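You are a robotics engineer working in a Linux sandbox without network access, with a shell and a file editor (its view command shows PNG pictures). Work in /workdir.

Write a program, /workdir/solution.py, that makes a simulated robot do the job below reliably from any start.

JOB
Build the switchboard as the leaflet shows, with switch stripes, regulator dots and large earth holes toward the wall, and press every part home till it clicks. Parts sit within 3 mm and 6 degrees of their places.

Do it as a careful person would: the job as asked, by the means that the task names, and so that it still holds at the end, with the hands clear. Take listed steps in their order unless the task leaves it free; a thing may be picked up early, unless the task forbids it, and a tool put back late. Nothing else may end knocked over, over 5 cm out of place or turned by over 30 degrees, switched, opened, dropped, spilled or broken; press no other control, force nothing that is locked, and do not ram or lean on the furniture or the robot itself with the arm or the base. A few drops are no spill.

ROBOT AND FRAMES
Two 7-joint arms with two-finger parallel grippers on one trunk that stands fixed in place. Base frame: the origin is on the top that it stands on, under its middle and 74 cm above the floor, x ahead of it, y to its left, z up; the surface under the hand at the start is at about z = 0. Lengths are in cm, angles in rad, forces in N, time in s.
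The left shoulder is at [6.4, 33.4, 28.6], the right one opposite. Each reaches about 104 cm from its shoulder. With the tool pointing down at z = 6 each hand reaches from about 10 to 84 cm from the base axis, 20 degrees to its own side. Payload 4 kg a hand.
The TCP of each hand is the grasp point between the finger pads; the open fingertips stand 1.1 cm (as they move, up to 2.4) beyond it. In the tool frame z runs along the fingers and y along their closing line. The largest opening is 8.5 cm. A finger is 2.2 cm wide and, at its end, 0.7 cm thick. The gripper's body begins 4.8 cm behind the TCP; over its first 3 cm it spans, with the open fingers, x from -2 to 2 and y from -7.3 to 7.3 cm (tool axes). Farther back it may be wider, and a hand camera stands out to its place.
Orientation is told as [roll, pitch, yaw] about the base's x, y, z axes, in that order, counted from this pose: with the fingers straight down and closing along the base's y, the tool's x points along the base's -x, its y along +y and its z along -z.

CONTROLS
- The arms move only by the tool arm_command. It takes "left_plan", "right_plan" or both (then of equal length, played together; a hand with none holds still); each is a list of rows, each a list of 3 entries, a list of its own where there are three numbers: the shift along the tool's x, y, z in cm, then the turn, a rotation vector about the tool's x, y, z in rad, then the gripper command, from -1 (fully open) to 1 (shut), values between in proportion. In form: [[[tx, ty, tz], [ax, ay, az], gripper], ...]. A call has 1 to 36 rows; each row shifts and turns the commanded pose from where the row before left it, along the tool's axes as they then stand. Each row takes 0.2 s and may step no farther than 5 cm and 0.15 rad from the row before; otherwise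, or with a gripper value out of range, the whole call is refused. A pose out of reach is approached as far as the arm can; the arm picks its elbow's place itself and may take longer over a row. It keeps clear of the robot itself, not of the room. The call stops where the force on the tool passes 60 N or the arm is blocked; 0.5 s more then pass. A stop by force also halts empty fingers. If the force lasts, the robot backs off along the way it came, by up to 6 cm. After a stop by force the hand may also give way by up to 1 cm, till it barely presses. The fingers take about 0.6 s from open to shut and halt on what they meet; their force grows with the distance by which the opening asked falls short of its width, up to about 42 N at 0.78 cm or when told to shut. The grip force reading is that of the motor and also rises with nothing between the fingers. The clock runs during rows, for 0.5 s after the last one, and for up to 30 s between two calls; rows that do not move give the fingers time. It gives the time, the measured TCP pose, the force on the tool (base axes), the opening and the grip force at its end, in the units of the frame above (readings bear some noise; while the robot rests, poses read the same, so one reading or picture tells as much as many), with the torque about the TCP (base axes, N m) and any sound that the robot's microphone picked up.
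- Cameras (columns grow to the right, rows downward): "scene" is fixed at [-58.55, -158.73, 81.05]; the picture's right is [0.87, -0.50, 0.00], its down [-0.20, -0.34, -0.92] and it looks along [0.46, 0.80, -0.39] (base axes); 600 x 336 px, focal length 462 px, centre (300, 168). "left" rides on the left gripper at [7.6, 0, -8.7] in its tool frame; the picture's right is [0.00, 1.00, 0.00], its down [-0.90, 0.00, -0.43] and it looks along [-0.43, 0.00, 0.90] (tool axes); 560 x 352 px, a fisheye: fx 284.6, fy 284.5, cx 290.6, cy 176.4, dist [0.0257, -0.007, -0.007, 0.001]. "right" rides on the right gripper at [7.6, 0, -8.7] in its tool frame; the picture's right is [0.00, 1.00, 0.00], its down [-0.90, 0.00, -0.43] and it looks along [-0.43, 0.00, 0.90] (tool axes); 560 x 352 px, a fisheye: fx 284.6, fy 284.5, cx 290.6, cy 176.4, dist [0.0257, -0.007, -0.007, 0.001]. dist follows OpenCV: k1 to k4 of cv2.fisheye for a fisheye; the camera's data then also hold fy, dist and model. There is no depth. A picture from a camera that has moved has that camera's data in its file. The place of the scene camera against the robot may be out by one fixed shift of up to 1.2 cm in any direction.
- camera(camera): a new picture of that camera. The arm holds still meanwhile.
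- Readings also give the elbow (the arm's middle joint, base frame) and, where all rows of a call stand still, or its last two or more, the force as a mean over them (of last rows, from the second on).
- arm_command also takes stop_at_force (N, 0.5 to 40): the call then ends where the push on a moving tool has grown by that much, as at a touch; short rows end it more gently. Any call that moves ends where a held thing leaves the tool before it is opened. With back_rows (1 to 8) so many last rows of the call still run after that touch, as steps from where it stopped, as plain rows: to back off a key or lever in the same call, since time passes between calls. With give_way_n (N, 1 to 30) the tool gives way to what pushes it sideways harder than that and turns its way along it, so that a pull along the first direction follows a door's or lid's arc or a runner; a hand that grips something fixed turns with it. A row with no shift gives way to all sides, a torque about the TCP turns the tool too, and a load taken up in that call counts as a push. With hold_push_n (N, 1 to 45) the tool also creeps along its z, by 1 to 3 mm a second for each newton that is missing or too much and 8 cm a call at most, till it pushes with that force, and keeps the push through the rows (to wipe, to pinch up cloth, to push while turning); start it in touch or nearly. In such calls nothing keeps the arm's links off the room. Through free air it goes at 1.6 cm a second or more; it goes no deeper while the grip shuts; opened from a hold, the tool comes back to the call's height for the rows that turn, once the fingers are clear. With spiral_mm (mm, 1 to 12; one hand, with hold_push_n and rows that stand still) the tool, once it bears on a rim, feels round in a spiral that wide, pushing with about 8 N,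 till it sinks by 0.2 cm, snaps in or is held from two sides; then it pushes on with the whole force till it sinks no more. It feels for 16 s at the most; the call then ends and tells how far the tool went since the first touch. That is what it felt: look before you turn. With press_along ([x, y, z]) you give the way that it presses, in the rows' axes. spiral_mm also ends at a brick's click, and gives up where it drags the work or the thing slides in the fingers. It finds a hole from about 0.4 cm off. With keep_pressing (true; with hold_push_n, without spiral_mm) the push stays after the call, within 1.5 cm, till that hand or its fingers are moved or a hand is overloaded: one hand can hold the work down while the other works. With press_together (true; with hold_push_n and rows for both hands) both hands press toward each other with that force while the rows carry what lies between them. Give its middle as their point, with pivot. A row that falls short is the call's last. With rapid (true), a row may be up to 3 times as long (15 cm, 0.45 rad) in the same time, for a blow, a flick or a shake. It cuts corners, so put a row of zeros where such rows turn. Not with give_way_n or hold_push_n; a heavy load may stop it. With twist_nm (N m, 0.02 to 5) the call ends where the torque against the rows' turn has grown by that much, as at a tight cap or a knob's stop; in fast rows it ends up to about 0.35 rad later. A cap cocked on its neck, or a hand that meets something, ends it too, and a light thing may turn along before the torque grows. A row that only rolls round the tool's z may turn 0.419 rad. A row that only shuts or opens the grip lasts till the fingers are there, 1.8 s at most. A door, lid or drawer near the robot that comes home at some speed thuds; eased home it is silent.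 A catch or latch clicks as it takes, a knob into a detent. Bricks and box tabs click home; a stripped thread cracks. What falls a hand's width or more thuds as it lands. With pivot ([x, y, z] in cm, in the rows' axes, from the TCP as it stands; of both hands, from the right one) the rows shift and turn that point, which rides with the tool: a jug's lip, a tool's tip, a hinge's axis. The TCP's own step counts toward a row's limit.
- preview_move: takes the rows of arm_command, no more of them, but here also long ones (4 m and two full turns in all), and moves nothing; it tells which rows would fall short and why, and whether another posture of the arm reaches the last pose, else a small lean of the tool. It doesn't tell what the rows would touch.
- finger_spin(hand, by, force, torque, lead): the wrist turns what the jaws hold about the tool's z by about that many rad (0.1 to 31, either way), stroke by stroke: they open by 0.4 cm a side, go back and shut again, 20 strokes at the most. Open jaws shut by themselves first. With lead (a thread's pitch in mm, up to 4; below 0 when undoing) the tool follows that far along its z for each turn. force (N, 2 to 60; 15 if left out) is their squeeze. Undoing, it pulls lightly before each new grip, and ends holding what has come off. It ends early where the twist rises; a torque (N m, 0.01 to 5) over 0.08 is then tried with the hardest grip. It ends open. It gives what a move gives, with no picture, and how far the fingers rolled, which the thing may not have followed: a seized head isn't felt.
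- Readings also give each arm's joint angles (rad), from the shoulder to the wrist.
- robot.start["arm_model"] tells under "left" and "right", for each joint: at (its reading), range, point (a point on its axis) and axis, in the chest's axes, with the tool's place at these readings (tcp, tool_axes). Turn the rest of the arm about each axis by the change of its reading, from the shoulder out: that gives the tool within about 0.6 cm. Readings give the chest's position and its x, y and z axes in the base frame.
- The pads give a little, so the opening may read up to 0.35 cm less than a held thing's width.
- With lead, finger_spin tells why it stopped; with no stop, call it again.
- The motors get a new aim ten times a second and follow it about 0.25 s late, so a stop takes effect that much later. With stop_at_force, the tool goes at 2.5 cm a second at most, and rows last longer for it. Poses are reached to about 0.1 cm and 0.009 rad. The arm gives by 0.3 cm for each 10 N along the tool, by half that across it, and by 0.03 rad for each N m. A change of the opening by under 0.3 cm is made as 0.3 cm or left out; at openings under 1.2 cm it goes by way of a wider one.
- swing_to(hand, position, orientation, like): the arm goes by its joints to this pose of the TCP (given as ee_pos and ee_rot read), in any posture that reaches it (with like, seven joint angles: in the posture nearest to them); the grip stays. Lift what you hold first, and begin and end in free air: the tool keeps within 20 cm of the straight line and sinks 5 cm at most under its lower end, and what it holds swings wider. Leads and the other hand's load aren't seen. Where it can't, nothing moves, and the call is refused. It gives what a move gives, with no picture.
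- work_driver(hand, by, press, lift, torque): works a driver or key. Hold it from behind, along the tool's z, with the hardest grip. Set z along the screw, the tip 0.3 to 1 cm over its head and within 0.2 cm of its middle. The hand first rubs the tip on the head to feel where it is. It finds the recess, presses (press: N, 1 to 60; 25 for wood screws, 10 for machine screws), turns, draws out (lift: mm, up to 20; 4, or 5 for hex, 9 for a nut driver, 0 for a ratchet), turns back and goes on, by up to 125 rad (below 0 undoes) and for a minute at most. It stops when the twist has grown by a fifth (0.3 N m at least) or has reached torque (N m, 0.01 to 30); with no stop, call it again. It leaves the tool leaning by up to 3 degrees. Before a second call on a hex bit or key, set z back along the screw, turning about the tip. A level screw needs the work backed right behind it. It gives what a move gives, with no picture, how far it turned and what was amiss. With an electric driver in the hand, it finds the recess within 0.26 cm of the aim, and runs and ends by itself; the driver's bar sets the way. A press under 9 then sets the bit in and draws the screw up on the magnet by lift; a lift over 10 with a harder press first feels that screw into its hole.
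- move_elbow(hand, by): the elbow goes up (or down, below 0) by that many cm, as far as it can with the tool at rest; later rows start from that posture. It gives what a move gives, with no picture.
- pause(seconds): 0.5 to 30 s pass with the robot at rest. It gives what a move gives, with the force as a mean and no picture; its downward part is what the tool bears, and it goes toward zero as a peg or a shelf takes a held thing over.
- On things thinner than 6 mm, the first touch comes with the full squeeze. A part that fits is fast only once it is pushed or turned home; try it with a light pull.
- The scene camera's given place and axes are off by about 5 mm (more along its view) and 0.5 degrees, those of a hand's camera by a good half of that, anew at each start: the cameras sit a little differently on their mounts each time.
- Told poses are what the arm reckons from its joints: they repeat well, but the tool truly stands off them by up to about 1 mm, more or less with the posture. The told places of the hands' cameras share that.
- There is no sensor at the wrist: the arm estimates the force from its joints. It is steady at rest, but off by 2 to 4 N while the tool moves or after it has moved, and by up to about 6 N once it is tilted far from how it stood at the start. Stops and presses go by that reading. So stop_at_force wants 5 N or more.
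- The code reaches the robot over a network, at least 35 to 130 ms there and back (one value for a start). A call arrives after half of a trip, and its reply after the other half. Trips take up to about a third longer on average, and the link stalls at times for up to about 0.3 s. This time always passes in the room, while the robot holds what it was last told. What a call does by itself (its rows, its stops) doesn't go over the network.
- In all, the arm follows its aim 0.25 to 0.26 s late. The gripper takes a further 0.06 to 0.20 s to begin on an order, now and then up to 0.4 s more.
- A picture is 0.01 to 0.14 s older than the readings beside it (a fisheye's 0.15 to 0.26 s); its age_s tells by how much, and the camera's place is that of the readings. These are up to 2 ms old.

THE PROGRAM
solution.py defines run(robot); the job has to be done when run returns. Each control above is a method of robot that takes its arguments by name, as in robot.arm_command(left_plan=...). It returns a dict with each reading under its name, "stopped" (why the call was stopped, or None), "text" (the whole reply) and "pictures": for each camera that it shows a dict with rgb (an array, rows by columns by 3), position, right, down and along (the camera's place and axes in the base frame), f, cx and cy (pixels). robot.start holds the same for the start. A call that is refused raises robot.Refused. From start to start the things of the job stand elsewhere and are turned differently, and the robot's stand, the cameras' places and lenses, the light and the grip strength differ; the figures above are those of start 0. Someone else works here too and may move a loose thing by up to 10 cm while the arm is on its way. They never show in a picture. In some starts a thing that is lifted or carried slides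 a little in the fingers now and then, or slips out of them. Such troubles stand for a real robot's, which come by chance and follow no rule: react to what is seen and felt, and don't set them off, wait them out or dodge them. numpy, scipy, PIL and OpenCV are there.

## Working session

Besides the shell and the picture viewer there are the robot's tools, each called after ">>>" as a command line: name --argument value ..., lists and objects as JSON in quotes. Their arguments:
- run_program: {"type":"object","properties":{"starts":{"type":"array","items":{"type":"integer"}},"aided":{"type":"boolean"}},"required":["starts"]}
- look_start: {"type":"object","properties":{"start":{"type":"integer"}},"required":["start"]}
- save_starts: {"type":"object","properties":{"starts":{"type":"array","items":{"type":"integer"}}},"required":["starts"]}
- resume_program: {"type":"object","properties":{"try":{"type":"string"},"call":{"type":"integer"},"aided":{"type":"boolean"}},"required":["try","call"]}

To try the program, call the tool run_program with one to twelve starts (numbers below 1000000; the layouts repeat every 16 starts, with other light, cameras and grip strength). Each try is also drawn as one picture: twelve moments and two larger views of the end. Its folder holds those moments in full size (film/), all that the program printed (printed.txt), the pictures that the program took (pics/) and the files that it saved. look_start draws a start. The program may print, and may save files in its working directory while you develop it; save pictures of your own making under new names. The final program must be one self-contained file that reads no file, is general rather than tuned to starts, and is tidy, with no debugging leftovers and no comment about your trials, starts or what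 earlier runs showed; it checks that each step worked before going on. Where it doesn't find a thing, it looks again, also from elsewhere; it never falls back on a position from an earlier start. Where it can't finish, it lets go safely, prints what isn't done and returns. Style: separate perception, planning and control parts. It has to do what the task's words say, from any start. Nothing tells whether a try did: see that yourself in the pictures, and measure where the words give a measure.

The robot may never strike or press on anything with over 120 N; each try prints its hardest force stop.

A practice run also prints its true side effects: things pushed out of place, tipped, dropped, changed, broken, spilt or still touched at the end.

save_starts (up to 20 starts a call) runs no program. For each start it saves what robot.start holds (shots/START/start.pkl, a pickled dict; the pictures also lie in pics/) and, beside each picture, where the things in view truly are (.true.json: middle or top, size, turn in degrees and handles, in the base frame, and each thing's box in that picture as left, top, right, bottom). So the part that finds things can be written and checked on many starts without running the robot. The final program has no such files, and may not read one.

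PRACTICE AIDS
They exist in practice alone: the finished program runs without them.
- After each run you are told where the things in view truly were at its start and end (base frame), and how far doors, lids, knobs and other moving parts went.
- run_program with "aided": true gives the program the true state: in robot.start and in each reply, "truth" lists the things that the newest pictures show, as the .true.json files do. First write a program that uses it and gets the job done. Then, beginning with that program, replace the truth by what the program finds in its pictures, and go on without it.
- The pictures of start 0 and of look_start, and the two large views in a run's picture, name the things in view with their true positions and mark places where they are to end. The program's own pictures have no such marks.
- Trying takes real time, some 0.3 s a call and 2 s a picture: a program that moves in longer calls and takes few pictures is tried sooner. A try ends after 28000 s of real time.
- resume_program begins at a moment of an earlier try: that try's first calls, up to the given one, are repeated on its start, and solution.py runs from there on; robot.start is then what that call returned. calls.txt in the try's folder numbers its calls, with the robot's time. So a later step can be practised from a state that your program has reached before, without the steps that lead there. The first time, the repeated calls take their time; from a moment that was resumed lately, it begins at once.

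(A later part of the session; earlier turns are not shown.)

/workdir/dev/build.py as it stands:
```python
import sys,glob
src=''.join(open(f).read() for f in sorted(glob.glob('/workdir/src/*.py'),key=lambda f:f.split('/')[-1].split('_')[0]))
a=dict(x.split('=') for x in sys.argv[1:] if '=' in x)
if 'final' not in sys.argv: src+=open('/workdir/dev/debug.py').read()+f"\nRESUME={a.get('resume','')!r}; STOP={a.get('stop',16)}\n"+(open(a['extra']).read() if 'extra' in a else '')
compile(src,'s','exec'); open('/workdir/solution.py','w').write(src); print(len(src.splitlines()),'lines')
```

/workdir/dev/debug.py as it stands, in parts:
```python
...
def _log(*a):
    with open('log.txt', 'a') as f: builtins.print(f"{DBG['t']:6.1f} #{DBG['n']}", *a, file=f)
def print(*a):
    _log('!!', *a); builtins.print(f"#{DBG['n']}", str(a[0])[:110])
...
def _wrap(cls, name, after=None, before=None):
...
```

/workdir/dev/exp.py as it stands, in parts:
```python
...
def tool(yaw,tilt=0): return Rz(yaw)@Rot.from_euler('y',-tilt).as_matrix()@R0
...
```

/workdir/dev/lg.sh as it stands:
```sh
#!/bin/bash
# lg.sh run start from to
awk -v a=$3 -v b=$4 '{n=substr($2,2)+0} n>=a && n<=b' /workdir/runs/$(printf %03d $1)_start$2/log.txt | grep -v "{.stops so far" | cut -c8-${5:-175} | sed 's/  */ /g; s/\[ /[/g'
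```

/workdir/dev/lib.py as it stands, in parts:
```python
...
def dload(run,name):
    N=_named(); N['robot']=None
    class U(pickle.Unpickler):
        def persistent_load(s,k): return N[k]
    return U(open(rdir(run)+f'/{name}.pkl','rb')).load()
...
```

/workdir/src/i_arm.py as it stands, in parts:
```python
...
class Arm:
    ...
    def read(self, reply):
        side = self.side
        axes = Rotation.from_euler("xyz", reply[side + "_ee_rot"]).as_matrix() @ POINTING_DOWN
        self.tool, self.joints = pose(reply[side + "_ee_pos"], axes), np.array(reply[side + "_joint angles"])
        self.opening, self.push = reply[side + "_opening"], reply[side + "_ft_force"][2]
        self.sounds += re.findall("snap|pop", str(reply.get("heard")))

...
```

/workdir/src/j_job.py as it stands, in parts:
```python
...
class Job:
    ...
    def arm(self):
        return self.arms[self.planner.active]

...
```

```bash
cd /workdir; cat > dev/x_nolean.py <<'E'
Job.awkward = []
_mf = manners_for
def manners_for(part, *a): return [m for m in _mf(part, *a) if abs(m[2]) in LEANS]
LEANS = (0,)
_wrap(Planner, 'nudge_station', lambda r, pl, p: _log('nudge', p.centre, r and (r.side, r.cost, (r.tool - r.hover)[:3, 3], r.tool[:3, 2])))
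E
sed 's/LEANS = (0,)/LEANS = (0, 0.28)/' dev/x_nolean.py > dev/x_lean28.py
python dev/build.py stop=12 resume=/workdir/runs/035_start85/s0649.pkl extra=dev/x_nolean.py
```

```text
2833 lines
```

>>> resume_program --try "035_start85" --call 649

```text
start 85: the program ran to its end; ended at 1190 s after 80 calls; force stops 1, the hardest at 60 N; side effects: none; picture: runs/036_start85/film.png
truly, at the start (base frame, cm): white switch module middle [46.2, 51.2, 1.1], turned 72.0 degrees; white switch module middle [57.2, 40.9, 1.1], turned -11.0 degrees; white switch module middle [75.0, 45.2, 1.1], turned 159.0 degrees; grey blank module middle [66.9, 65.5, 1.1], turned 104.0 degrees; white switch module middle [65.2, 31.4, 1.1], turned 80.0 degrees; white switch module middle [64.4, 55.4, 1.1], turned 153.0 degrees; regulator module middle [36.3, 41.0, 2.0], turned 154.0 degrees; outlet module middle [24.8, 34.5, 1.5], turned 154.0 degrees; red switch module middle [62.1, 46.2, 1.1], turned -51.0 degrees; indicator module middle [89.7, 42.9, 1.1], turned -9.0 degrees; grey blank module middle [83.9, 37.3, 1.1], turned 140.0 degrees; red switch module middle [87.2, 25.3, 1.1], turned 167.0 degrees; outlet module middle [-0.1, 14.7, 1.5], turned 118.0 degrees; regulator grip middle [56.1, 50.5, 0.8], turned 170.0 degrees; orange lens middle [64.4, 39.7, 0.7], turned -42.0 degrees; switchboard cover middle [22.1, 5.0, 2.0], turned -127.0 degrees
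truly, at the end (base frame, cm): white switch module middle [54.3, 27.7, 4.9], turned -135.0 degrees; white switch module middle [52.7, 26.1, 4.9], turned -135.0 degrees; white switch module middle [46.2, 19.6, 4.9], turned -135.0 degrees; grey blank module middle [49.5, 22.9, 4.7], turned 45.0 degrees; white switch module middle [51.1, 24.5, 4.9], turned -135.0 degrees; white switch module middle [47.8, 21.2, 4.9], turned -135.0 degrees; regulator module middle [43.7, 17.2, 5.2], turned -135.0 degrees; outlet module middle [48.2, 32.3, 4.7], turned -135.0 degrees; red switch module middle [45.8, 29.8, 4.9], turned -135.0 degrees; indicator module middle [44.2, 28.2, 5.0], turned -135.0 degrees; grey blank module middle [42.5, 26.5, 4.7], turned 45.0 degrees; red switch module middle [40.9, 24.9, 4.9], turned -135.0 degrees; outlet module middle [-0.1, 14.7, 1.5], turned 118.0 degrees; regulator grip middle [56.1, 50.5, 0.8], turned 170.0 degrees; orange lens middle [64.4, 39.7, 0.7], turned -42.0 degrees; switchboard cover middle [22.1, 5.0, 2.0], turned -127.0 degrees
#656 Trying again, since no hand could take a red switch.
#663 Trying again, since no hand could take a red switch.
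```

```bash
cd /workdir; d=$(ls -d runs/036*); cut -c1-200 $d/log.txt | head -50; python dev/build.py stop=12 resume=/workdir/runs/035_start85/s0649.pkl extra=dev/x_lean28.py
```

```text
   0.0 #649 === seat 11 red switch
1032.1 #652   view l [-30.  18.  23.] 5
1048.5 #656   view l [-23.  11.  32.] 5
1048.5 #656   STRAY red switch 2 views at [87.33 25.43  1.05]: (array([87.19, 25.46,  1.36]), 'tilt', 84, np.float64(3.03), '')
1048.5 #656 !! Trying again, since no hand could take a red switch.
1052.5 #657 === seat 11 red switch
1052.5 #657 nudge [87.19 25.46  1.36] ('left', np.float64(165.3952005883934), array([-7.95,  7.89, -7.  ]), array([ 0.46, -0.45, -0.76]))
1066.1 #660   lose red switch [87.19 25.46  1.36]
1076.0 #663 !! Trying again, since no hand could take a red switch.
1076.7 #664 === seat 11 red switch
1087.8 #669   view l [-30.  18.  23.] 5
1096.3 #674 take l red switch at [80.66 31.9   1.11] up 0.07 tilt 58 w 4.5/5.8 cost 92 doubt 11.9 -> [44.59 51.46] 58 
1107.2 #681   hold fit 0.69 d [-0.12  0.01  0.1 ] rot [ 0.1  0.5 -0.1] 
1112.4 #683   feel 6 STOP left [0.07 0.   0.2 ] push 1.4
1126.1 #691 take l red switch at [46.16 50.72  1.07] up 0.07 tilt -28 w 4.5/5.8 cost 48 doubt 51.6 -> [46.05 50.61] 58 
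1140.8 #699   hold fit 0.77 d [-0.1  -0.01  0.06] rot [ 0.  1. -0.] 
1145.6 #701   feel 6 ok left [ 0.04 -0.    0.07] push 1.8
1154.7 #708 take l red switch at [46.16 50.6   1.7 ] up 1.00 tilt 0 w 4.5/5.8 cost 11 doubt 73.8 -> seat 0 
1169.6 #715   hold fit 0.76 d [-0.    0.04  0.11] rot [ 0.   0.1 -0. ] 
1175.8 #718   feel 20.0 ok left [ 0.04 -0.01  0.32] push 9.0
1186.1 #725   ~ arm_command {'heard': 'snap'}
1186.1 #725   feel 22 ok left [-0.03 -0.11  0.72] push 18.8
1189.8 #729   seated True 
1189.8 #729 cpu 20
2833 lines
```

>>> resume_program --try "035_start85" --call 649

```text
start 85: the program ran to its end; ended at 1149 s after 72 calls; force stops 0; side effects: none; picture: runs/037_start85/film.png
truly, at the start (base frame, cm): white switch module middle [46.2, 51.2, 1.1], turned 72.0 degrees; white switch module middle [57.2, 40.9, 1.1], turned -11.0 degrees; white switch module middle [75.0, 45.2, 1.1], turned 159.0 degrees; grey blank module middle [66.9, 65.5, 1.1], turned 104.0 degrees; white switch module middle [65.2, 31.4, 1.1], turned 80.0 degrees; white switch module middle [64.4, 55.4, 1.1], turned 153.0 degrees; regulator module middle [36.3, 41.0, 2.0], turned 154.0 degrees; outlet module middle [24.8, 34.5, 1.5], turned 154.0 degrees; red switch module middle [62.1, 46.2, 1.1], turned -51.0 degrees; indicator module middle [89.7, 42.9, 1.1], turned -9.0 degrees; grey blank module middle [83.9, 37.3, 1.1], turned 140.0 degrees; red switch module middle [87.2, 25.3, 1.1], turned 167.0 degrees; outlet module middle [-0.1, 14.7, 1.5], turned 118.0 degrees; regulator grip middle [56.1, 50.5, 0.8], turned 170.0 degrees; orange lens middle [64.4, 39.7, 0.7], turned -42.0 degrees; switchboard cover middle [22.1, 5.0, 2.0], turned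 -127.0 degrees
truly, at the end (base frame, cm): white switch module middle [54.3, 27.7, 4.9], turned -135.0 degrees; white switch module middle [52.7, 26.1, 4.9], turned -135.0 degrees; white switch module middle [46.2, 19.6, 4.9], turned -135.0 degrees; grey blank module middle [49.5, 22.9, 4.7], turned 45.0 degrees; white switch module middle [51.1, 24.5, 4.9], turned -135.0 degrees; white switch module middle [47.8, 21.2, 4.9], turned -135.0 degrees; regulator module middle [43.7, 17.2, 5.2], turned -135.0 degrees; outlet module middle [48.2, 32.3, 4.7], turned -135.0 degrees; red switch module middle [45.8, 29.8, 4.9], turned -135.0 degrees; indicator module middle [44.2, 28.2, 5.0], turned -135.0 degrees; grey blank module middle [42.5, 26.5, 4.7], turned 45.0 degrees; red switch module middle [40.9, 24.9, 4.9], turned -135.0 degrees; outlet module middle [-0.1, 14.7, 1.5], turned 118.0 degrees; regulator grip middle [56.1, 50.5, 0.8], turned 170.0 degrees; orange lens middle [64.4, 39.7, 0.7], turned -42.0 degrees; switchboard cover middle [22.1, 5.0, 2.0], turned -127.0 degrees
```

```bash
cd /workdir; d=$(ls -d runs/037*); cut -c1-200 $d/log.txt | head -50; python dev/build.py final
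```

```text
   0.0 #649 === seat 11 red switch
1049.0 #661   view l [-31.  20.  19.] 5
1059.6 #666 take l red switch at [87.27 25.31  1.05] up 0.07 tilt 20 w 4.5/5.5 cost 192 doubt 23.0 -> [60.05 61.51] 20 
1072.9 #673   hold fit 0.64 d [ 0.01 -0.04 -0.09] rot [-0.1  0.1  0. ] 
1077.7 #675   feel 6 ok left [0.04 0.   0.23] push 4.5
1087.7 #683 take l red switch at [61.55 60.69  1.07] up 0.07 tilt -28 w 4.5/5.8 cost 61 doubt 55.4 -> [61.51 60.66] 58 
1101.1 #691   hold fit 0.77 d [-0.07 -0.01  0.03] rot [ 0.1  1.2 -0. ] 
1105.8 #693   feel 6 ok left [0.01 0.05 0.05] push 1.6
1114.0 #700 take l red switch at [61.59 60.66  1.7 ] up 1.00 tilt 0 w 4.5/5.8 cost 12 doubt 73.2 -> seat 0 
1129.1 #707   hold fit 0.70 d [-0.01  0.05 -0.01] rot [ 0.   0.3 -0. ] 
1135.4 #710   feel 20.0 ok left [ 0.07 -0.01  0.3 ] push 9.8
1145.6 #717   ~ arm_command {'heard': 'snap'}
1145.6 #717   feel 22 ok left [-0.   -0.08  0.72] push 19.2
1149.1 #721   seated True 
1149.1 #721 cpu 11
2714 lines
```

```bash
cd /workdir; python dev/build.py
```

```text
2828 lines
```

>>> run_program --starts '[88,89,90,91,92,93,94,95,96,97,98,101]'

```text
start 88: the program ran to its end; ended at 1438 s after 867 calls; force stops 0; side effects: none; picture: runs/038_start88/film.png
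truly, at the start (base frame, cm): white switch module middle [32.4, 36.4, 1.1], turned -32.0 degrees; white switch module middle [39.2, 42.7, 1.1], turned 22.0 degrees; white switch module middle [54.6, 32.8, 1.1], turned 52.0 degrees; grey blank module middle [52.1, 48.8, 1.1], turned -40.0 degrees; white switch module middle [45.7, 38.1, 1.1], turned -7.0 degrees; white switch module middle [66.5, 20.6, 1.1], turned -75.0 degrees; regulator module middle [8.8, 6.6, 2.0], turned -29.0 degrees; outlet module middle [25.9, 24.1, 1.5], turned -121.0 degrees; red switch module middle [71.8, 48.1, 1.1], turned 18.0 degrees; indicator module middle [74.0, 35.5, 1.1], turned -141.0 degrees; grey blank module middle [55.2, 43.8, 1.1], turned 177.0 degrees; red switch module middle [52.0, 11.8, 1.1], turned 1.0 degrees; outlet module middle [12.1, 20.8, 1.5], turned 179.0 degrees; regulator grip middle [60.9, 26.1, 0.8], turned 101.0 degrees; orange lens middle [71.0, 31.3, 0.7], turned 160.0 degrees; switchboard cover middle [17.6, -5.6, 2.0], turned -134.0 degrees
truly, at the end (base frame, cm): white switch module middle [39.1, 12.5, 4.9], turned -135.0 degrees; white switch module middle [44.0, 17.5, 4.9], turned -135.0 degrees; white switch module middle [40.8, 14.2, 5.0], turned -135.0 degrees; grey blank module middle [42.4, 15.8, 4.7], turned -135.0 degrees; white switch module middle [45.6, 19.1, 4.9], turned -135.0 degrees; white switch module middle [47.3, 20.7, 4.9], turned -135.0 degrees; regulator module middle [36.7, 10.1, 5.2], turned -135.0 degrees; outlet module middle [41.1, 25.2, 4.7], turned -135.0 degrees; red switch module middle [38.7, 22.7, 4.9], turned -135.0 degrees; indicator module middle [37.1, 21.1, 5.0], turned -135.0 degrees; grey blank module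 middle [35.5, 19.5, 4.7], turned 45.0 degrees; red switch module middle [33.8, 17.9, 4.9], turned -135.0 degrees; outlet module middle [31.4, 15.4, 4.7], turned -135.0 degrees; regulator grip middle [36.7, 10.1, 6.9], turned 83.0 degrees; orange lens middle [37.1, 21.1, 6.8], turned -150.0 degrees; switchboard cover middle [38.9, 17.7, 5.6], turned -135.0 degrees
#148 Trying again, since the white switch slipped out of the fingers.
#277 Trying again, since the blank slipped out of the fingers.
#865 The switchboard is built.

start 89: the program ran to its end; ended at 1285 s after 774 calls; force stops 0; side effects: none; picture: runs/038_start89/film.png
truly, at the start (base frame, cm): white switch module middle [13.3, -13.5, 1.1], turned -45.0 degrees; white switch module middle [21.0, -4.0, 1.1], turned -137.0 degrees; white switch module middle [30.2, -7.9, 1.1], turned 50.0 degrees; grey blank module middle [13.3, 2.8, 1.1], turned -101.0 degrees; white switch module middle [13.2, 15.4, 1.1], turned -156.0 degrees; white switch module middle [24.4, 8.1, 1.1], turned 104.0 degrees; regulator module middle [44.2, -55.8, 2.0], turned -97.0 degrees; outlet module middle [63.7, -67.4, 1.5], turned 152.0 degrees; red switch module middle [28.2, -37.5, 1.1], turned -96.0 degrees; indicator module middle [31.6, 0.3, 1.1], turned 52.0 degrees; grey blank module middle [25.4, -10.9, 1.1], turned 64.0 degrees; red switch module middle [9.1, -7.8, 1.1], turned 156.0 degrees; outlet module middle [54.9, -61.5, 1.5], turned -141.0 degrees; regulator grip middle [32.9, 9.2, 0.8], turned -171.0 degrees; orange lens middle [22.7, -20.2, 0.7], turned 7.0 degrees; switchboard cover middle [64.1, -36.3, 2.0], turned -46.0 degrees
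truly, at the end (base frame, cm): white switch module middle [47.5, -21.0, 4.9], turned -45.0 degrees; white switch module middle [39.4, -12.8, 4.9], turned -45.0 degrees; white switch module middle [45.9, -19.4, 4.9], turned -45.0 degrees; grey blank module middle [44.3, -17.7, 4.7], turned -45.0 degrees; white switch module middle [42.7, -16.1, 4.9], turned -45.0 degrees; white switch module middle [41.0, -14.5, 4.9], turned -45.0 degrees; regulator module middle [50.0, -23.4, 5.2], turned -45.0 degrees; outlet module middle [44.7, -28.7, 4.7], turned -45.0 degrees; red switch module middle [37.4, -21.4, 4.9], turned -45.0 degrees; indicator module middle [39.0, -23.0, 5.0], turned 135.0 degrees; grey blank module middle [40.6, -24.7, 4.7], turned 135.0 degrees; red switch module middle [42.2, -26.3, 4.9], turned -45.0 degrees; outlet module middle [34.9, -19.0, 4.7], turned -45.0 degrees; regulator grip middle [50.0, -23.4, 6.9], turned 117.0 degrees; orange lens middle [39.0, -23.0, 6.8], turned 114.0 degrees; switchboard cover middle [42.4, -21.2, 5.6], turned -45.0 degrees
#772 The switchboard is built.

start 90: the program ran to its end; ended at 1310 s after 788 calls; force stops 0; side effects: none; picture: runs/038_start90/film.png
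truly, at the start (base frame, cm): white switch module middle [48.2, -26.3, 1.1], turned -45.0 degrees; white switch module middle [26.2, -55.1, 1.1], turned 28.0 degrees; white switch module middle [52.5, -32.2, 1.1], turned 125.0 degrees; grey blank module middle [71.3, -63.0, 1.1], turned -128.0 degrees; white switch module middle [68.8, -52.3, 1.1], turned -172.0 degrees; white switch module middle [63.1, -57.7, 1.1], turned -129.0 degrees; regulator module middle [42.0, -22.4, 2.0], turned -51.0 degrees; outlet module middle [12.9, -43.0, 1.5], turned -54.0 degrees; red switch module middle [49.5, -67.9, 1.1], turned 109.0 degrees; indicator module middle [61.6, -32.7, 1.1], turned -168.0 degrees; grey blank module middle [44.5, -57.4, 1.1], turned -49.0 degrees; red switch module middle [55.0, -73.7, 1.1], turned 78.0 degrees; outlet module middle [28.9, 5.1, 1.5], turned 136.0 degrees; regulator grip middle [53.6, -55.7, 0.8], turned -36.0 degrees; orange lens middle [37.9, -54.6, 0.7], turned 22.0 degrees; switchboard cover middle [15.2, -20.1, 2.0], turned 133.0 degrees
truly, at the end (base frame, cm): white switch module middle [31.6, -44.0, 4.9], turned 135.0 degrees; white switch module middle [28.4, -40.7, 4.9], turned 135.0 degrees; white switch module middle [33.3, -45.6, 4.9], turned 135.0 degrees; grey blank module middle [33.7, -35.4, 4.7], turned -45.0 degrees; white switch module middle [26.7, -39.1, 4.9], turned 135.0 degrees; white switch module middle [34.9, -47.2, 4.9], turned 135.0 degrees; regulator module middle [24.3, -36.7, 5.2], turned 135.0 degrees; outlet module middle [29.6, -31.4, 4.7], turned 135.0 degrees; red switch module middle [36.9, -38.7, 4.9], turned 135.0 degrees; indicator module middle [35.3, -37.0, 5.0], turned -45.0 degrees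; grey blank module middle [30.0, -42.3, 4.7], turned 135.0 degrees; red switch module middle [32.1, -33.8, 4.9], turned 135.0 degrees; outlet module middle [39.4, -41.1, 4.7], turned 135.0 degrees; regulator grip middle [24.3, -36.7, 6.9], turned 8.0 degrees; orange lens middle [35.3, -37.0, 6.8], turned 42.0 degrees; switchboard cover middle [31.8, -38.9, 5.6], turned -45.0 degrees
#786 The switchboard is built.

start 91: the program ran to its end; ended at 1434 s after 853 calls; force stops 0; side effects: none; picture: runs/038_start91/film.png
truly, at the start (base frame, cm): white switch module middle [34.8, -34.2, 1.1], turned -162.0 degrees; white switch module middle [28.9, -5.7, 1.1], turned 84.0 degrees; white switch module middle [22.4, -13.8, 1.1], turned -59.0 degrees; grey blank module middle [13.1, -7.2, 1.5], turned -35.0 degrees; white switch module middle [7.8, 7.2, 1.1], turned -73.0 degrees; white switch module middle [40.7, -2.3, 1.1], turned 98.0 degrees; regulator module middle [65.0, -56.9, 2.0], turned 30.0 degrees; outlet module middle [61.6, -48.9, 1.5], turned -118.0 degrees; red switch module middle [36.0, 3.4, 1.1], turned 166.0 degrees; indicator module middle [48.0, -45.3, 1.1], turned -13.0 degrees; grey blank module middle [17.6, -22.4, 1.1], turned 129.0 degrees; red switch module middle [51.4, -11.2, 1.1], turned 4.0 degrees; outlet module middle [51.3, -53.1, 1.5], turned 178.0 degrees; regulator grip middle [14.3, 2.0, 0.8], turned 48.0 degrees; orange lens middle [23.0, 1.4, 0.7], turned -177.0 degrees; switchboard cover middle [74.4, -43.2, 2.0], turned -43.0 degrees
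truly, at the end (base frame, cm): white switch module middle [46.2, -19.6, 4.9], turned -45.0 degrees; white switch module middle [44.5, -18.1, 4.9], turned -45.0 degrees; white switch module middle [43.0, -16.4, 4.9], turned -45.0 degrees; grey blank module middle [47.8, -21.3, 4.7], turned -45.0 degrees; white switch module middle [51.1, -24.5, 4.9], turned -45.0 degrees; white switch module middle [49.5, -22.9, 4.9], turned -45.0 degrees; regulator module middle [53.5, -27.0, 5.2], turned -45.0 degrees; outlet module middle [38.4, -22.5, 4.7], turned -45.0 degrees; red switch module middle [40.9, -24.9, 4.9], turned -45.0 degrees; indicator module middle [42.5, -26.6, 5.0], turned -45.0 degrees; grey blank module middle [44.2, -28.2, 4.7], turned 135.0 degrees; red switch module middle [45.8, -29.8, 4.9], turned -45.0 degrees; outlet module middle [48.2, -32.3, 4.7], turned -45.0 degrees; regulator grip middle [53.5, -27.0, 6.9], turned 41.0 degrees; orange lens middle [42.5, -26.6, 6.8], turned 117.0 degrees; switchboard cover middle [46.0, -24.7, 5.6], turned 135.0 degrees
#181 Trying again, since the fingers did not get the white switch.
#321 Trying again, since the white switch slipped out of the fingers.
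#808 Trying again, since the cover slipped out of the fingers.
#851 The switchboard is built.

start 92: the program ran to its end; ended at 1301 s after 768 calls; force stops 0; side effects: none; picture: runs/038_start92/film.png
truly, at the start (base frame, cm): white switch module middle [28.9, -31.9, 1.1], turned -125.0 degrees; white switch module middle [48.7, -5.9, 1.1], turned -129.0 degrees; white switch module middle [35.8, 20.3, 1.1], turned 113.0 degrees; grey blank module middle [26.3, 1.7, 1.1], turned 51.0 degrees; white switch module middle [28.6, -12.1, 1.1], turned 46.0 degrees; white switch module middle [18.6, -29.8, 1.1], turned -34.0 degrees; regulator module middle [48.8, -57.2, 2.0], turned -80.0 degrees; outlet module middle [57.8, -16.6, 1.5], turned -157.0 degrees; red switch module middle [37.8, -5.3, 1.1], turned -75.0 degrees; indicator module middle [35.9, -36.2, 1.1], turned -2.0 degrees; grey blank module middle [32.9, 7.1, 1.1], turned 154.0 degrees; red switch module middle [19.7, -20.1, 1.1], turned -78.0 degrees; outlet module middle [43.1, -41.3, 1.5], turned -66.0 degrees; regulator grip middle [12.0, -16.5, 0.8], turned -6.0 degrees; orange lens middle [7.2, -3.7, 0.7], turned 177.0 degrees; switchboard cover middle [70.5, -42.9, 2.0], turned -60.0 degrees
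truly, at the end (base frame, cm): white switch module middle [46.2, -19.6, 4.9], turned -45.0 degrees; white switch module middle [49.5, -22.9, 4.9], turned -45.0 degrees; white switch module middle [43.0, -16.4, 4.9], turned -45.0 degrees; grey blank module middle [44.2, -28.2, 4.7], turned 135.0 degrees; white switch module middle [44.5, -18.1, 4.9], turned -45.0 degrees; white switch module middle [51.1, -24.5, 5.0], turned -45.0 degrees; regulator module middle [53.5, -27.0, 5.2], turned -45.0 degrees; outlet module middle [48.2, -32.3, 4.7], turned -45.0 degrees; red switch module middle [40.9, -24.9, 4.9], turned -45.0 degrees; indicator module middle [42.5, -26.6, 5.0], turned 135.0 degrees; grey blank module middle [47.8, -21.3, 4.7], turned 135.0 degrees; red switch module middle [45.8, -29.8, 4.9], turned -45.0 degrees; outlet module middle [38.4, -22.5, 4.7], turned -45.0 degrees; regulator grip middle [53.5, -27.0, 6.9], turned -107.0 degrees; orange lens middle [42.5, -26.6, 6.8], turned 127.0 degrees; switchboard cover middle [46.0, -24.7, 5.6], turned -45.0 degrees
#766 The switchboard is built.

start 93: the program ran to its end; ended at 1312 s after 819 calls; force stops 0; side effects: none; picture: runs/038_start93/film.png
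truly, at the start (base frame, cm): white switch module middle [23.8, -3.7, 1.1], turned -82.0 degrees; white switch module middle [30.9, -28.0, 1.1], turned -155.0 degrees; white switch module middle [30.3, 19.6, 1.1], turned 120.0 degrees; grey blank module middle [22.2, -24.6, 1.1], turned 157.0 degrees; white switch module middle [10.5, -11.5, 1.1], turned 0.0 degrees; white switch module middle [30.7, -11.9, 1.1], turned -87.0 degrees; regulator module middle [57.0, -60.2, 2.0], turned 66.0 degrees; outlet module middle [56.7, -48.8, 1.5], turned 105.0 degrees; red switch module middle [9.6, 0.3, 1.1], turned -117.0 degrees; indicator module middle [42.5, -40.5, 1.1], turned -89.0 degrees; grey blank module middle [52.8, -9.0, 1.1], turned 103.0 degrees; red switch module middle [40.1, 8.1, 1.1], turned -66.0 degrees; outlet module middle [73.9, -61.5, 1.5], turned -141.0 degrees; regulator grip middle [12.9, -28.0, 0.8], turned -3.0 degrees; orange lens middle [34.7, -4.3, 0.7], turned 130.0 degrees; switchboard cover middle [74.8, -40.0, 2.0], turned -40.0 degrees
truly, at the end (base frame, cm): white switch module middle [44.6, -18.0, 4.9], turned -45.0 degrees; white switch module middle [51.1, -24.5, 4.9], turned -45.0 degrees; white switch module middle [46.2, -19.6, 4.9], turned -45.0 degrees; grey blank module middle [47.8, -21.2, 4.7], turned 135.0 degrees; white switch module middle [49.5, -22.9, 4.9], turned -45.0 degrees; white switch module middle [42.9, -16.4, 4.9], turned -45.0 degrees; regulator module middle [53.5, -27.0, 5.2], turned -45.0 degrees; outlet module middle [38.4, -22.5, 4.7], turned -45.0 degrees; red switch module middle [45.8, -29.8, 4.9], turned -45.0 degrees; indicator module middle [42.5, -26.6, 5.0], turned -45.0 degrees; grey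 blank module middle [44.2, -28.2, 4.7], turned 135.0 degrees; red switch module middle [40.9, -24.9, 4.9], turned -45.0 degrees; outlet module middle [48.2, -32.3, 4.7], turned -45.0 degrees; regulator grip middle [53.5, -27.0, 6.9], turned -80.0 degrees; orange lens middle [42.5, -26.6, 6.8], turned 83.0 degrees; switchboard cover middle [46.0, -24.7, 5.6], turned 135.0 degrees
#818 The switchboard is built.

start 94: the program ran to its end; ended at 1322 s after 820 calls; force stops 0; side effects: none; picture: runs/038_start94/film.png
truly, at the start (base frame, cm): white switch module middle [31.2, 19.1, 1.1], turned -87.0 degrees; white switch module middle [23.7, -39.7, 1.1], turned -77.0 degrees; white switch module middle [29.2, -4.6, 1.1], turned -128.0 degrees; grey blank module middle [23.8, 7.3, 1.1], turned 84.0 degrees; white switch module middle [20.9, -16.7, 1.1], turned -86.0 degrees; white switch module middle [11.2, 3.1, 1.1], turned -83.0 degrees; regulator module middle [51.2, -59.7, 2.0], turned 50.0 degrees; outlet module middle [57.7, -13.1, 1.5], turned -129.0 degrees; red switch module middle [32.0, 4.0, 1.1], turned 49.0 degrees; indicator module middle [35.5, -37.0, 1.1], turned 110.0 degrees; grey blank module middle [17.4, 15.0, 1.1], turned 94.0 degrees; red switch module middle [20.3, -4.8, 1.1], turned -36.0 degrees; outlet module middle [52.6, -69.1, 1.5], turned 12.0 degrees; regulator grip middle [7.9, -17.3, 0.8], turned 23.0 degrees; orange lens middle [36.6, -8.4, 0.7], turned 151.0 degrees; switchboard cover middle [73.3, -47.8, 2.0], turned -30.0 degrees
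truly, at the end (base frame, cm): white switch module middle [49.4, -22.9, 4.9], turned -45.0 degrees; white switch module middle [46.2, -19.7, 4.9], turned -45.0 degrees; white switch module middle [43.0, -16.4, 4.9], turned -45.0 degrees; grey blank module middle [44.2, -28.2, 4.7], turned -45.0 degrees; white switch module middle [44.6, -18.0, 4.9], turned -45.0 degrees; white switch module middle [51.1, -24.5, 4.9], turned -45.0 degrees; regulator module middle [53.5, -27.0, 5.2], turned -45.0 degrees; outlet module middle [38.4, -22.5, 4.7], turned -45.0 degrees; red switch module middle [40.9, -24.9, 4.9], turned -45.0 degrees; indicator module middle [42.5, -26.6, 5.0], turned 135.0 degrees; grey blank module middle [47.8, -21.3, 4.7], turned 135.0 degrees; red switch module middle [45.8, -29.8, 4.9], turned -45.0 degrees; outlet module middle [48.2, -32.3, 4.7], turned -45.0 degrees; regulator grip middle [53.5, -27.0, 6.9], turned 2.0 degrees; orange lens middle [42.5, -26.6, 6.8], turned 135.0 degrees; switchboard cover middle [46.0, -24.7, 5.6], turned 135.0 degrees
#223 Trying again, since the blank slipped out of the fingers.
#332 Trying again, since the white switch slipped out of the fingers.
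#818 The switchboard is built.

start 95: the program ran to its end; ended at 1339 s after 792 calls; force stops 0; side effects: none; picture: runs/038_start95/film.png
truly, at the start (base frame, cm): white switch module middle [20.5, 14.6, 1.1], turned -125.0 degrees; white switch module middle [19.0, -33.4, 1.1], turned 154.0 degrees; white switch module middle [32.1, 8.4, 1.1], turned -145.0 degrees; grey blank module middle [12.4, -11.6, 1.1], turned 76.0 degrees; white switch module middle [24.4, -5.4, 1.1], turned 137.0 degrees; white switch module middle [37.1, 0.6, 1.1], turned 137.0 degrees; regulator module middle [70.9, -65.2, 2.0], turned -17.0 degrees; outlet module middle [26.9, -45.8, 1.5], turned -28.0 degrees; red switch module middle [35.8, -34.4, 1.1], turned 60.0 degrees; indicator module middle [40.3, 19.2, 1.1], turned 37.0 degrees; grey blank module middle [29.7, -11.8, 1.1], turned -127.0 degrees; red switch module middle [14.9, -22.4, 1.1], turned -135.0 degrees; outlet module middle [47.2, -54.4, 1.5], turned -90.0 degrees; regulator grip middle [22.0, -13.9, 0.8], turned -179.0 degrees; orange lens middle [26.1, -30.3, 0.7], turned 41.0 degrees; switchboard cover middle [69.2, -41.0, 2.0], turned -59.0 degrees
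truly, at the end (base frame, cm): white switch module middle [49.5, -22.9, 4.9], turned -45.0 degrees; white switch module middle [51.1, -24.5, 4.9], turned -45.0 degrees; white switch module middle [42.9, -16.4, 4.9], turned -45.0 degrees; grey blank module middle [44.2, -28.2, 4.7], turned 135.0 degrees; white switch module middle [46.2, -19.7, 4.9], turned -45.0 degrees; white switch module middle [44.5, -18.1, 4.9], turned -45.0 degrees; regulator module middle [53.5, -27.0, 5.2], turned -45.0 degrees; outlet module middle [48.2, -32.3, 4.7], turned -45.0 degrees; red switch module middle [40.9, -24.9, 4.9], turned -45.0 degrees; indicator module middle [42.5, -26.6, 5.0], turned 135.0 degrees; grey blank module middle [47.8, -21.3, 4.6], turned 135.0 degrees; red switch module middle [45.8, -29.8, 4.9], turned -45.0 degrees; outlet module middle [38.4, -22.5, 4.7], turned -45.0 degrees; regulator grip middle [53.5, -27.0, 6.9], turned 171.0 degrees; orange lens middle [42.5, -26.6, 6.8], turned 72.0 degrees; switchboard cover middle [46.0, -24.7, 5.6], turned -45.0 degrees
#790 The switchboard is built.

start 96: the program ran to its end; ended at 1385 s after 833 calls; force stops 0; side effects: none; picture: runs/038_start96/film.png
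truly, at the start (base frame, cm): white switch module middle [24.9, 14.3, 1.1], turned -51.0 degrees; white switch module middle [0.3, -8.8, 1.1], turned -97.0 degrees; white switch module middle [17.9, 4.2, 1.1], turned 98.0 degrees; grey blank module middle [10.5, 11.1, 1.1], turned -9.0 degrees; white switch module middle [34.6, 18.6, 1.1], turned -150.0 degrees; white switch module middle [12.1, -8.9, 1.1], turned 168.0 degrees; regulator module middle [22.3, -61.7, 2.0], turned -71.0 degrees; outlet module middle [16.6, -42.6, 1.5], turned 133.0 degrees; red switch module middle [36.7, 29.9, 1.1], turned 78.0 degrees; indicator module middle [49.3, 23.9, 1.1], turned -10.0 degrees; grey blank module middle [12.8, -19.8, 1.1], turned 64.0 degrees; red switch module middle [11.1, 24.9, 1.1], turned 143.0 degrees; outlet module middle [14.8, -57.0, 1.5], turned 33.0 degrees; regulator grip middle [32.1, 3.6, 0.8], turned 74.0 degrees; orange lens middle [15.7, 32.3, 0.7], turned 74.0 degrees; switchboard cover middle [37.0, -49.5, 2.0], turned -89.0 degrees
truly, at the end (base frame, cm): white switch module middle [33.8, -16.1, 4.9], turned -90.0 degrees; white switch module middle [33.8, -18.4, 4.9], turned -90.0 degrees; white switch module middle [33.8, -9.2, 4.9], turned -90.0 degrees; grey blank module middle [33.8, -13.8, 4.7], turned -90.0 degrees; white switch module middle [33.8, -6.9, 4.9], turned -90.0 degrees; white switch module middle [33.8, -11.5, 4.9], turned -90.0 degrees; regulator module middle [33.8, -21.9, 5.2], turned -90.0 degrees; outlet module middle [26.3, -21.9, 4.7], turned -90.0 degrees; grey blank module middle [26.3, -16.1, 4.7], turned 90.0 degrees; red switch module middle [26.3, -11.5, 4.9], turned -90.0 degrees; outlet module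 middle [26.3, -8.1, 4.7], turned -90.0 degrees; regulator grip middle [33.8, -21.9, 6.9], turned 71.0 degrees; switchboard cover middle [30.0, -15.0, 5.6], turned -90.0 degrees
#219 Trying again, since the fingers did not get the blank.
#589 Trying again, since the blank slipped out of the fingers.
#832 The switchboard is built.

start 97: the program ran to its end; ended at 1280 s after 793 calls; force stops 0; side effects: none; picture: runs/038_start97/film.png
truly, at the start (base frame, cm): white switch module middle [21.3, -6.3, 1.1], turned 180.0 degrees; white switch module middle [13.2, -19.0, 1.1], turned -69.0 degrees; white switch module middle [40.5, 1.7, 1.1], turned 41.0 degrees; grey blank module middle [22.7, -24.9, 1.1], turned -11.0 degrees; white switch module middle [7.7, 9.1, 1.1], turned -8.0 degrees; white switch module middle [4.8, -21.5, 1.1], turned 118.0 degrees; regulator module middle [44.3, -46.3, 2.0], turned 157.0 degrees; outlet module middle [53.5, -11.4, 1.5], turned 148.0 degrees; red switch module middle [10.5, 18.0, 1.1], turned -103.0 degrees; indicator module middle [26.4, 21.5, 1.1], turned 57.0 degrees; grey blank module middle [24.1, 4.6, 1.1], turned 39.0 degrees; red switch module middle [13.0, -8.8, 1.1], turned 45.0 degrees; outlet module middle [36.1, -37.3, 1.5], turned -70.0 degrees; regulator grip middle [36.1, 5.9, 0.8], turned 35.0 degrees; orange lens middle [31.3, 8.4, 0.7], turned 127.0 degrees; switchboard cover middle [63.0, -41.2, 2.0], turned -35.0 degrees
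truly, at the end (base frame, cm): white switch module middle [39.1, -12.6, 4.9], turned -45.0 degrees; white switch module middle [35.9, -9.3, 4.9], turned -45.0 degrees; white switch module middle [37.5, -10.9, 4.9], turned -45.0 degrees; grey blank module middle [37.0, -21.2, 4.7], turned -45.0 degrees; white switch module middle [42.4, -15.8, 4.9], turned -45.0 degrees; white switch module middle [44.0, -17.4, 4.9], turned -45.0 degrees; regulator module middle [46.4, -19.9, 5.2], turned -45.0 degrees; outlet module middle [41.1, -25.2, 4.7], turned -45.0 degrees; red switch module middle [38.7, -22.7, 4.9], turned -45.0 degrees; indicator module middle [35.4, -19.5, 5.0], turned 135.0 degrees; grey blank module middle [40.8, -14.2, 4.7], turned -45.0 degrees; red switch module middle [33.8, -17.9, 4.9], turned -45.0 degrees; outlet module middle [31.4, -15.5, 4.7], turned -45.0 degrees; regulator grip middle [46.4, -19.9, 6.9], turned 31.0 degrees; orange lens middle [35.4, -19.6, 6.8], turned 93.0 degrees; switchboard cover middle [38.9, -17.7, 5.6], turned -45.0 degrees
#787 The switchboard is built.

start 98: the program ran to its end; ended at 1321 s after 791 calls; force stops 0; side effects: none; picture: runs/038_start98/film.png
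truly, at the start (base frame, cm): white switch module middle [31.8, 42.6, 1.1], turned -155.0 degrees; white switch module middle [58.0, 45.1, 1.1], turned 153.0 degrees; white switch module middle [76.2, 24.6, 1.1], turned -155.0 degrees; grey blank module middle [77.9, 43.5, 1.1], turned 14.0 degrees; white switch module middle [69.1, 32.0, 1.1], turned -79.0 degrees; white switch module middle [63.7, 37.3, 1.1], turned -110.0 degrees; regulator module middle [7.4, 16.2, 2.0], turned 34.0 degrees; outlet module middle [27.5, 34.4, 1.5], turned -104.0 degrees; red switch module middle [50.5, 61.7, 1.1], turned -8.0 degrees; indicator module middle [41.4, 41.5, 1.1], turned 31.0 degrees; grey blank module middle [74.8, 37.5, 1.1], turned 44.0 degrees; red switch module middle [44.9, 48.4, 1.1], turned 101.0 degrees; outlet module middle [14.1, 11.4, 1.5], turned -173.0 degrees; regulator grip middle [84.8, 48.9, 0.8], turned -129.0 degrees; orange lens middle [64.1, 62.4, 0.7], turned -88.0 degrees; switchboard cover middle [25.5, -2.2, 2.0], turned -145.0 degrees
truly, at the end (base frame, cm): white switch module middle [47.8, 21.2, 4.9], turned -135.0 degrees; white switch module middle [54.3, 27.7, 4.9], turned -135.0 degrees; white switch module middle [46.2, 19.6, 4.9], turned -135.0 degrees; grey blank module middle [42.5, 26.5, 4.7], turned 45.0 degrees; white switch module middle [51.1, 24.5, 4.9], turned -135.0 degrees; white switch module middle [52.7, 26.1, 4.9], turned -135.0 degrees; regulator module middle [43.7, 17.2, 5.2], turned -135.0 degrees; outlet module middle [38.4, 22.5, 4.7], turned -135.0 degrees; red switch module middle [45.8, 29.8, 4.9], turned -135.0 degrees; indicator module middle [44.1, 28.2, 5.0], turned -134.0 degrees; grey blank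 module middle [49.5, 22.9, 4.7], turned 45.0 degrees; red switch module middle [40.9, 24.9, 4.9], turned -135.0 degrees; outlet module middle [48.2, 32.3, 4.7], turned -135.0 degrees; regulator grip middle [43.7, 17.2, 6.9], turned -178.0 degrees; orange lens middle [44.1, 28.2, 6.8], turned -105.0 degrees; switchboard cover middle [46.0, 24.7, 5.6], turned -135.0 degrees
#791 The switchboard is built.

start 101: the program ran to its end; ended at 1448 s after 874 calls; force stops 0; side effects: none; picture: runs/038_start101/film.png
truly, at the start (base frame, cm): white switch module middle [46.2, 51.2, 1.1], turned 72.0 degrees; white switch module middle [57.2, 40.9, 1.1], turned -11.0 degrees; white switch module middle [75.0, 45.2, 1.1], turned 159.0 degrees; grey blank module middle [66.9, 65.5, 1.1], turned 104.0 degrees; white switch module middle [65.2, 31.4, 1.1], turned 80.0 degrees; white switch module middle [64.4, 55.4, 1.1], turned 153.0 degrees; regulator module middle [36.3, 41.0, 2.0], turned 154.0 degrees; outlet module middle [24.8, 34.5, 1.5], turned 154.0 degrees; red switch module middle [62.1, 46.2, 1.1], turned -51.0 degrees; indicator module middle [89.7, 42.9, 1.1], turned -9.0 degrees; grey blank module middle [83.9, 37.3, 1.1], turned 140.0 degrees; red switch module middle [87.2, 25.3, 1.1], turned 167.0 degrees; outlet module middle [-0.1, 14.7, 1.5], turned 118.0 degrees; regulator grip middle [56.1, 50.5, 0.8], turned 170.0 degrees; orange lens middle [64.4, 39.7, 0.7], turned -42.0 degrees; switchboard cover middle [22.1, 5.0, 2.0], turned -127.0 degrees
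truly, at the end (base frame, cm): white switch module middle [54.3, 27.7, 4.9], turned -135.0 degrees; white switch module middle [52.7, 26.1, 4.9], turned -135.0 degrees; white switch module middle [46.2, 19.6, 4.9], turned -135.0 degrees; grey blank module middle [49.5, 22.9, 4.7], turned 45.0 degrees; white switch module middle [51.1, 24.5, 4.9], turned -135.0 degrees; white switch module middle [47.8, 21.2, 4.9], turned -135.0 degrees; regulator module middle [43.7, 17.2, 5.2], turned -135.0 degrees; outlet module middle [48.2, 32.3, 4.7], turned -135.0 degrees; red switch module middle [45.8, 29.8, 4.9], turned -135.0 degrees; indicator module middle [44.2, 28.2, 5.0], turned -135.0 degrees; grey blank module middle [42.5, 26.5, 4.7], turned 45.0 degrees; red switch module middle [40.9, 24.9, 4.9], turned -135.0 degrees; outlet module middle [38.4, 22.5, 4.7], turned -135.0 degrees; regulator grip middle [43.7, 17.2, 6.9], turned 150.0 degrees; orange lens middle [44.2, 28.2, 6.8], turned -39.0 degrees; switchboard cover middle [46.0, 24.7, 5.6], turned -135.0 degrees
#620 Trying again, since the red switch slipped out of the fingers.
#641 Trying again, since the red switch slipped out of the fingers.
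#656 Trying again, since the red switch slipped out of the fingers.
#674 Trying again, since the red switch slipped out of the fingers.
#841 Trying again, since the cover slipped out of the fingers.
#874 The switchboard is built.
```

```bash
cd /workdir; python dev/build.py final
```

```text
2714 lines
```

```bash
cd /workdir; bash dev/lg.sh 38 101 596 720 190; python - <<'E'
exec(open('/workdir/dev/lib.py').read())
fs=sorted(glob.glob('runs/038_start96/pics/*.png'))
cv2.imwrite('v/a.png',cv2.imread(fs[-1])); print(fs[-1])
E
```

```text
#598 feel 20.0 ok left [0.05 -0.05 0.21] push 9.2
#605 ~ arm_command {'heard': 'snap'}
#605 feel 22 ok left [-0.02 -0.06 0.71] push 17.2
#609 seated True 
#609 === seat 11 red switch
#615 take l red switch at [87.29 25.33 1.07] up 0.07 tilt -28 w 4.5/5.5 cost 172 doubt 3.4 -> [53.58 60.39] -28 
#619 ~ arm_command {'stopped': 'stopped in row 2 (left hand): the held thing left the tool; the commanded pose is now the measured one'}
#620 !! Trying again, since the red switch slipped out of the fingers.
#621 === seat 11 red switch
#630 view l [-31. 18. 23.] 5
#636 take l red switch at [89.87 24.78 1.1 ] up 0.07 tilt 28 w 3.4/4.4 cost 174 doubt 10.4 -> [66.42 50.7 ] 28 
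#640 ~ arm_command {'stopped': 'stopped in row 2 (left hand): the held thing left the tool; the commanded pose is now the measured one'}
#641 !! Trying again, since the red switch slipped out of the fingers.
#642 === seat 11 red switch
#647 view l [-31. 20. 23.] 5
#652 take l red switch at [89.76 22.13 1.08] up 0.07 tilt 28 w 3.4/4.4 cost 246 doubt 9.6 -> [68.11 50.7 ] 28 
#656 !! Trying again, since the red switch slipped out of the fingers.
#658 === seat 11 red switch
#663 view l [-30. 18. 23.] 5
#669 take l red switch at [86.38 25.29 1.1 ] up 0.07 tilt 20 w 3.4/4.4 cost 169 doubt 9.6 -> [66.42 50.7 ] 20 
#673 ~ arm_command {'stopped': 'stopped in row 2 (left hand): the held thing left the tool; the commanded pose is now the measured one'}
#674 !! Trying again, since the red switch slipped out of the fingers.
#675 === seat 11 red switch
#680 view l [-29. 27. 31.] 5
#685 take l red switch at [84.19 29.44 1.1 ] up 0.07 tilt 28 w 3.4/4.7 cost 110 doubt 10.5 -> [67.27 47.55] 28 
#692 hold fit 0.58 d [-0.02 -0.14 0.02] rot [-0.1 -0.3 -0.1] 
#694 feel 6 ok left [-0. 0.07 0.22] push 1.3
#702 take l red switch at [67.15 49.16 1.08] up 0.07 tilt -28 w 4.5/5.8 cost 54 doubt 50.7 -> [67.27 49.24] 58 
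#706 OFF AIM [-0.06 -0.08 -0.12]
#710 hold fit 0.76 d [-0.01 -0.03 0.03] rot [-0.1 1. 0. ] 
#712 feel 6 ok left [0.06 0.01 0.31] push 3.9
#720 take l red switch at [67.28 49.34 1.72] up 1.00 tilt 0 w 4.5/5.8 cost 14 doubt 70.9 -> seat 0 
runs/038_start96/pics/886_right.png
```

View /workdir/v/a.png

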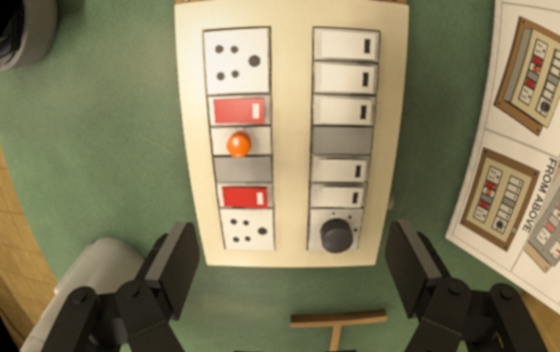

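```bash
cd /workdir; python - <<'E'
exec(open('/workdir/dev/lib.py').read())
for n in (620,641,656,674):
    job=dload((38,101),f't{n:04d}'); T=job.arm.tool
    print(n,'lean',np.degrees(np.arcsin(T[2,1])).round(1),T[:3,3],T[:3,1])
# all leaning or axis-2 grasps in logged runs, and what followed
import re,collections
res=collections.Counter()
for f in sorted(glob.glob('runs/0[123]*_start*/log.txt')):
    if int(f[5:8])<19: continue
    L=open(f).read().split('\n')
    for i,l in enumerate(L):
        m=re.search(r'#(\d+) take (\w) (.*?) at .* up (\S+) tilt (\S+) w (\S+)/(\S+) cost',l)
        if not m: continue
        n=int(m[1]); out='ok'
        for k in L[i+1:i+6]:
            if 'hold fit' in k: break
            if 'slipped' in k: out='slip@lift' if int(re.search(r'#(\d+)',k)[1])-n<=5 else 'slip later'; break
            if 'did not get' in k: out='miss'; break
            if 'met something' in k: out='met'; break
        key=(m[6] if m[6] in('4.5','2.2') else ('ax2' if 'cover' not in m[3] and 'lens' not in m[3] and 'grip' not in m[3] else m[3]),round(float(m[7])-float(m[6]),1))
        res[key,out]+=1
for k in sorted(res): print(k,res[k])
E
grep -n "def grip_width" -B2 -A8 src/b_product.py; grep -n "SWITCH" src/b_product.py | head; grep -n "def switch" -A10 src/b_product.py
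```

```text
620 lean -11.4 [87.58 25.51 10.45] [ 0.23  0.95 -0.2 ]
641 lean 11.4 [89.19 24.88 10.57] [ 0.19 -0.96  0.2 ]
656 lean 15.9 [86.82 25.39  9.62] [-0.34 -0.9   0.27]
674 lean 11.6 [85.9  25.46 10.51] [ 0.16 -0.97  0.2 ]
(('2.2', 1.3), 'miss') 5
(('2.2', 1.3), 'ok') 18
(('2.2', 1.3), 'slip@lift') 2
(('4.5', 0.7), 'ok') 3
(('4.5', 1.0), 'ok') 21
(('4.5', 1.0), 'slip@lift') 1
(('4.5', 1.3), 'met') 3
(('4.5', 1.3), 'miss') 10
(('4.5', 1.3), 'ok') 1374
(('4.5', 1.3), 'slip later') 4
(('4.5', 1.3), 'slip@lift') 26
(('ax2', 1.0), 'slip@lift') 3
(('ax2', 1.3), 'miss') 4
(('ax2', 1.3), 'ok') 32
(('ax2', 1.3), 'slip@lift') 1
(('cover', 1.0), 'ok') 3
(('cover', 1.3), 'ok') 58
(('cover', 1.3), 'slip@lift') 4
(('lens', 1.0), 'ok') 1
(('lens', 1.3), 'miss') 1
(('lens', 1.3), 'ok') 75
(('regulator grip', 1.3), 'miss') 1
(('regulator grip', 1.3), 'ok') 78
115-        self.rests = [self.shape.resting(down) for down in downs]
116-
117:    def grip_width(self, axis):
118-        return COVER_BAR if self.family == "cover" else float(self.shape.high[axis] - self.shape.low[axis])
119-
120-    def lookalikes(self):
121-        """The turns of the part's frame that leave its outline as it is."""
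122-        quarters = range(0, 4, {"narrow": 2, "wide": 1}.get(self.family, 4))
123-        return [flat_pose(0, 0, 0, quarter * np.pi / 2) for quarter in quarters]
124-
125-    def alike(self):
160:WHITE_SWITCH = switch("white switch", WHITE, DARK)
161:RED_SWITCH = switch("red switch", RED, WHITE)
173:SMALL_KINDS = [WHITE_SWITCH, RED_SWITCH, BLANK, INDICATOR, OUTLET, REGULATOR, LENS, KNOB]
203:    Seat(WHITE_SWITCH, -3.5, 1), Seat(WHITE_SWITCH, -2.5, 1), Seat(WHITE_SWITCH, -1.5, 1), Seat(BLANK, -0.5, 1),
204:    Seat(WHITE_SWITCH, 0.5, 1), Seat(WHITE_SWITCH, 1.5, 1), Seat(REGULATOR, 3, 1),
205:    Seat(OUTLET, -3, -1), Seat(RED_SWITCH, -1.5, -1), Seat(INDICATOR, -0.5, -1),
206:    Seat(BLANK, 0.5, -1), Seat(RED_SWITCH, 1.5, -1), Seat(OUTLET, 3, -1),
139:def switch(name, rocker, stripe):
140-    def sloped(ring):
141-        return ring + np.outer(0.33 + 0.085 * ring[:, 1], Z)
142-
143-    foot = oblong(1.8, 3.66, FACE)
144-    solid = rocker, [foot, sloped(foot)], [(stripe, sloped(oblong(1.0, 0.4, FACE, 1.25)))]
145-    return Kind(name, "narrow", module(2.2, WHITE, (), solid), 1, 2.47, FACE + 0.33)
146-
147-
148-def stud(material, diameter, height, z=FACE):
149-    return material, [disc(diameter, z), disc(diameter, z + height)], ()
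```

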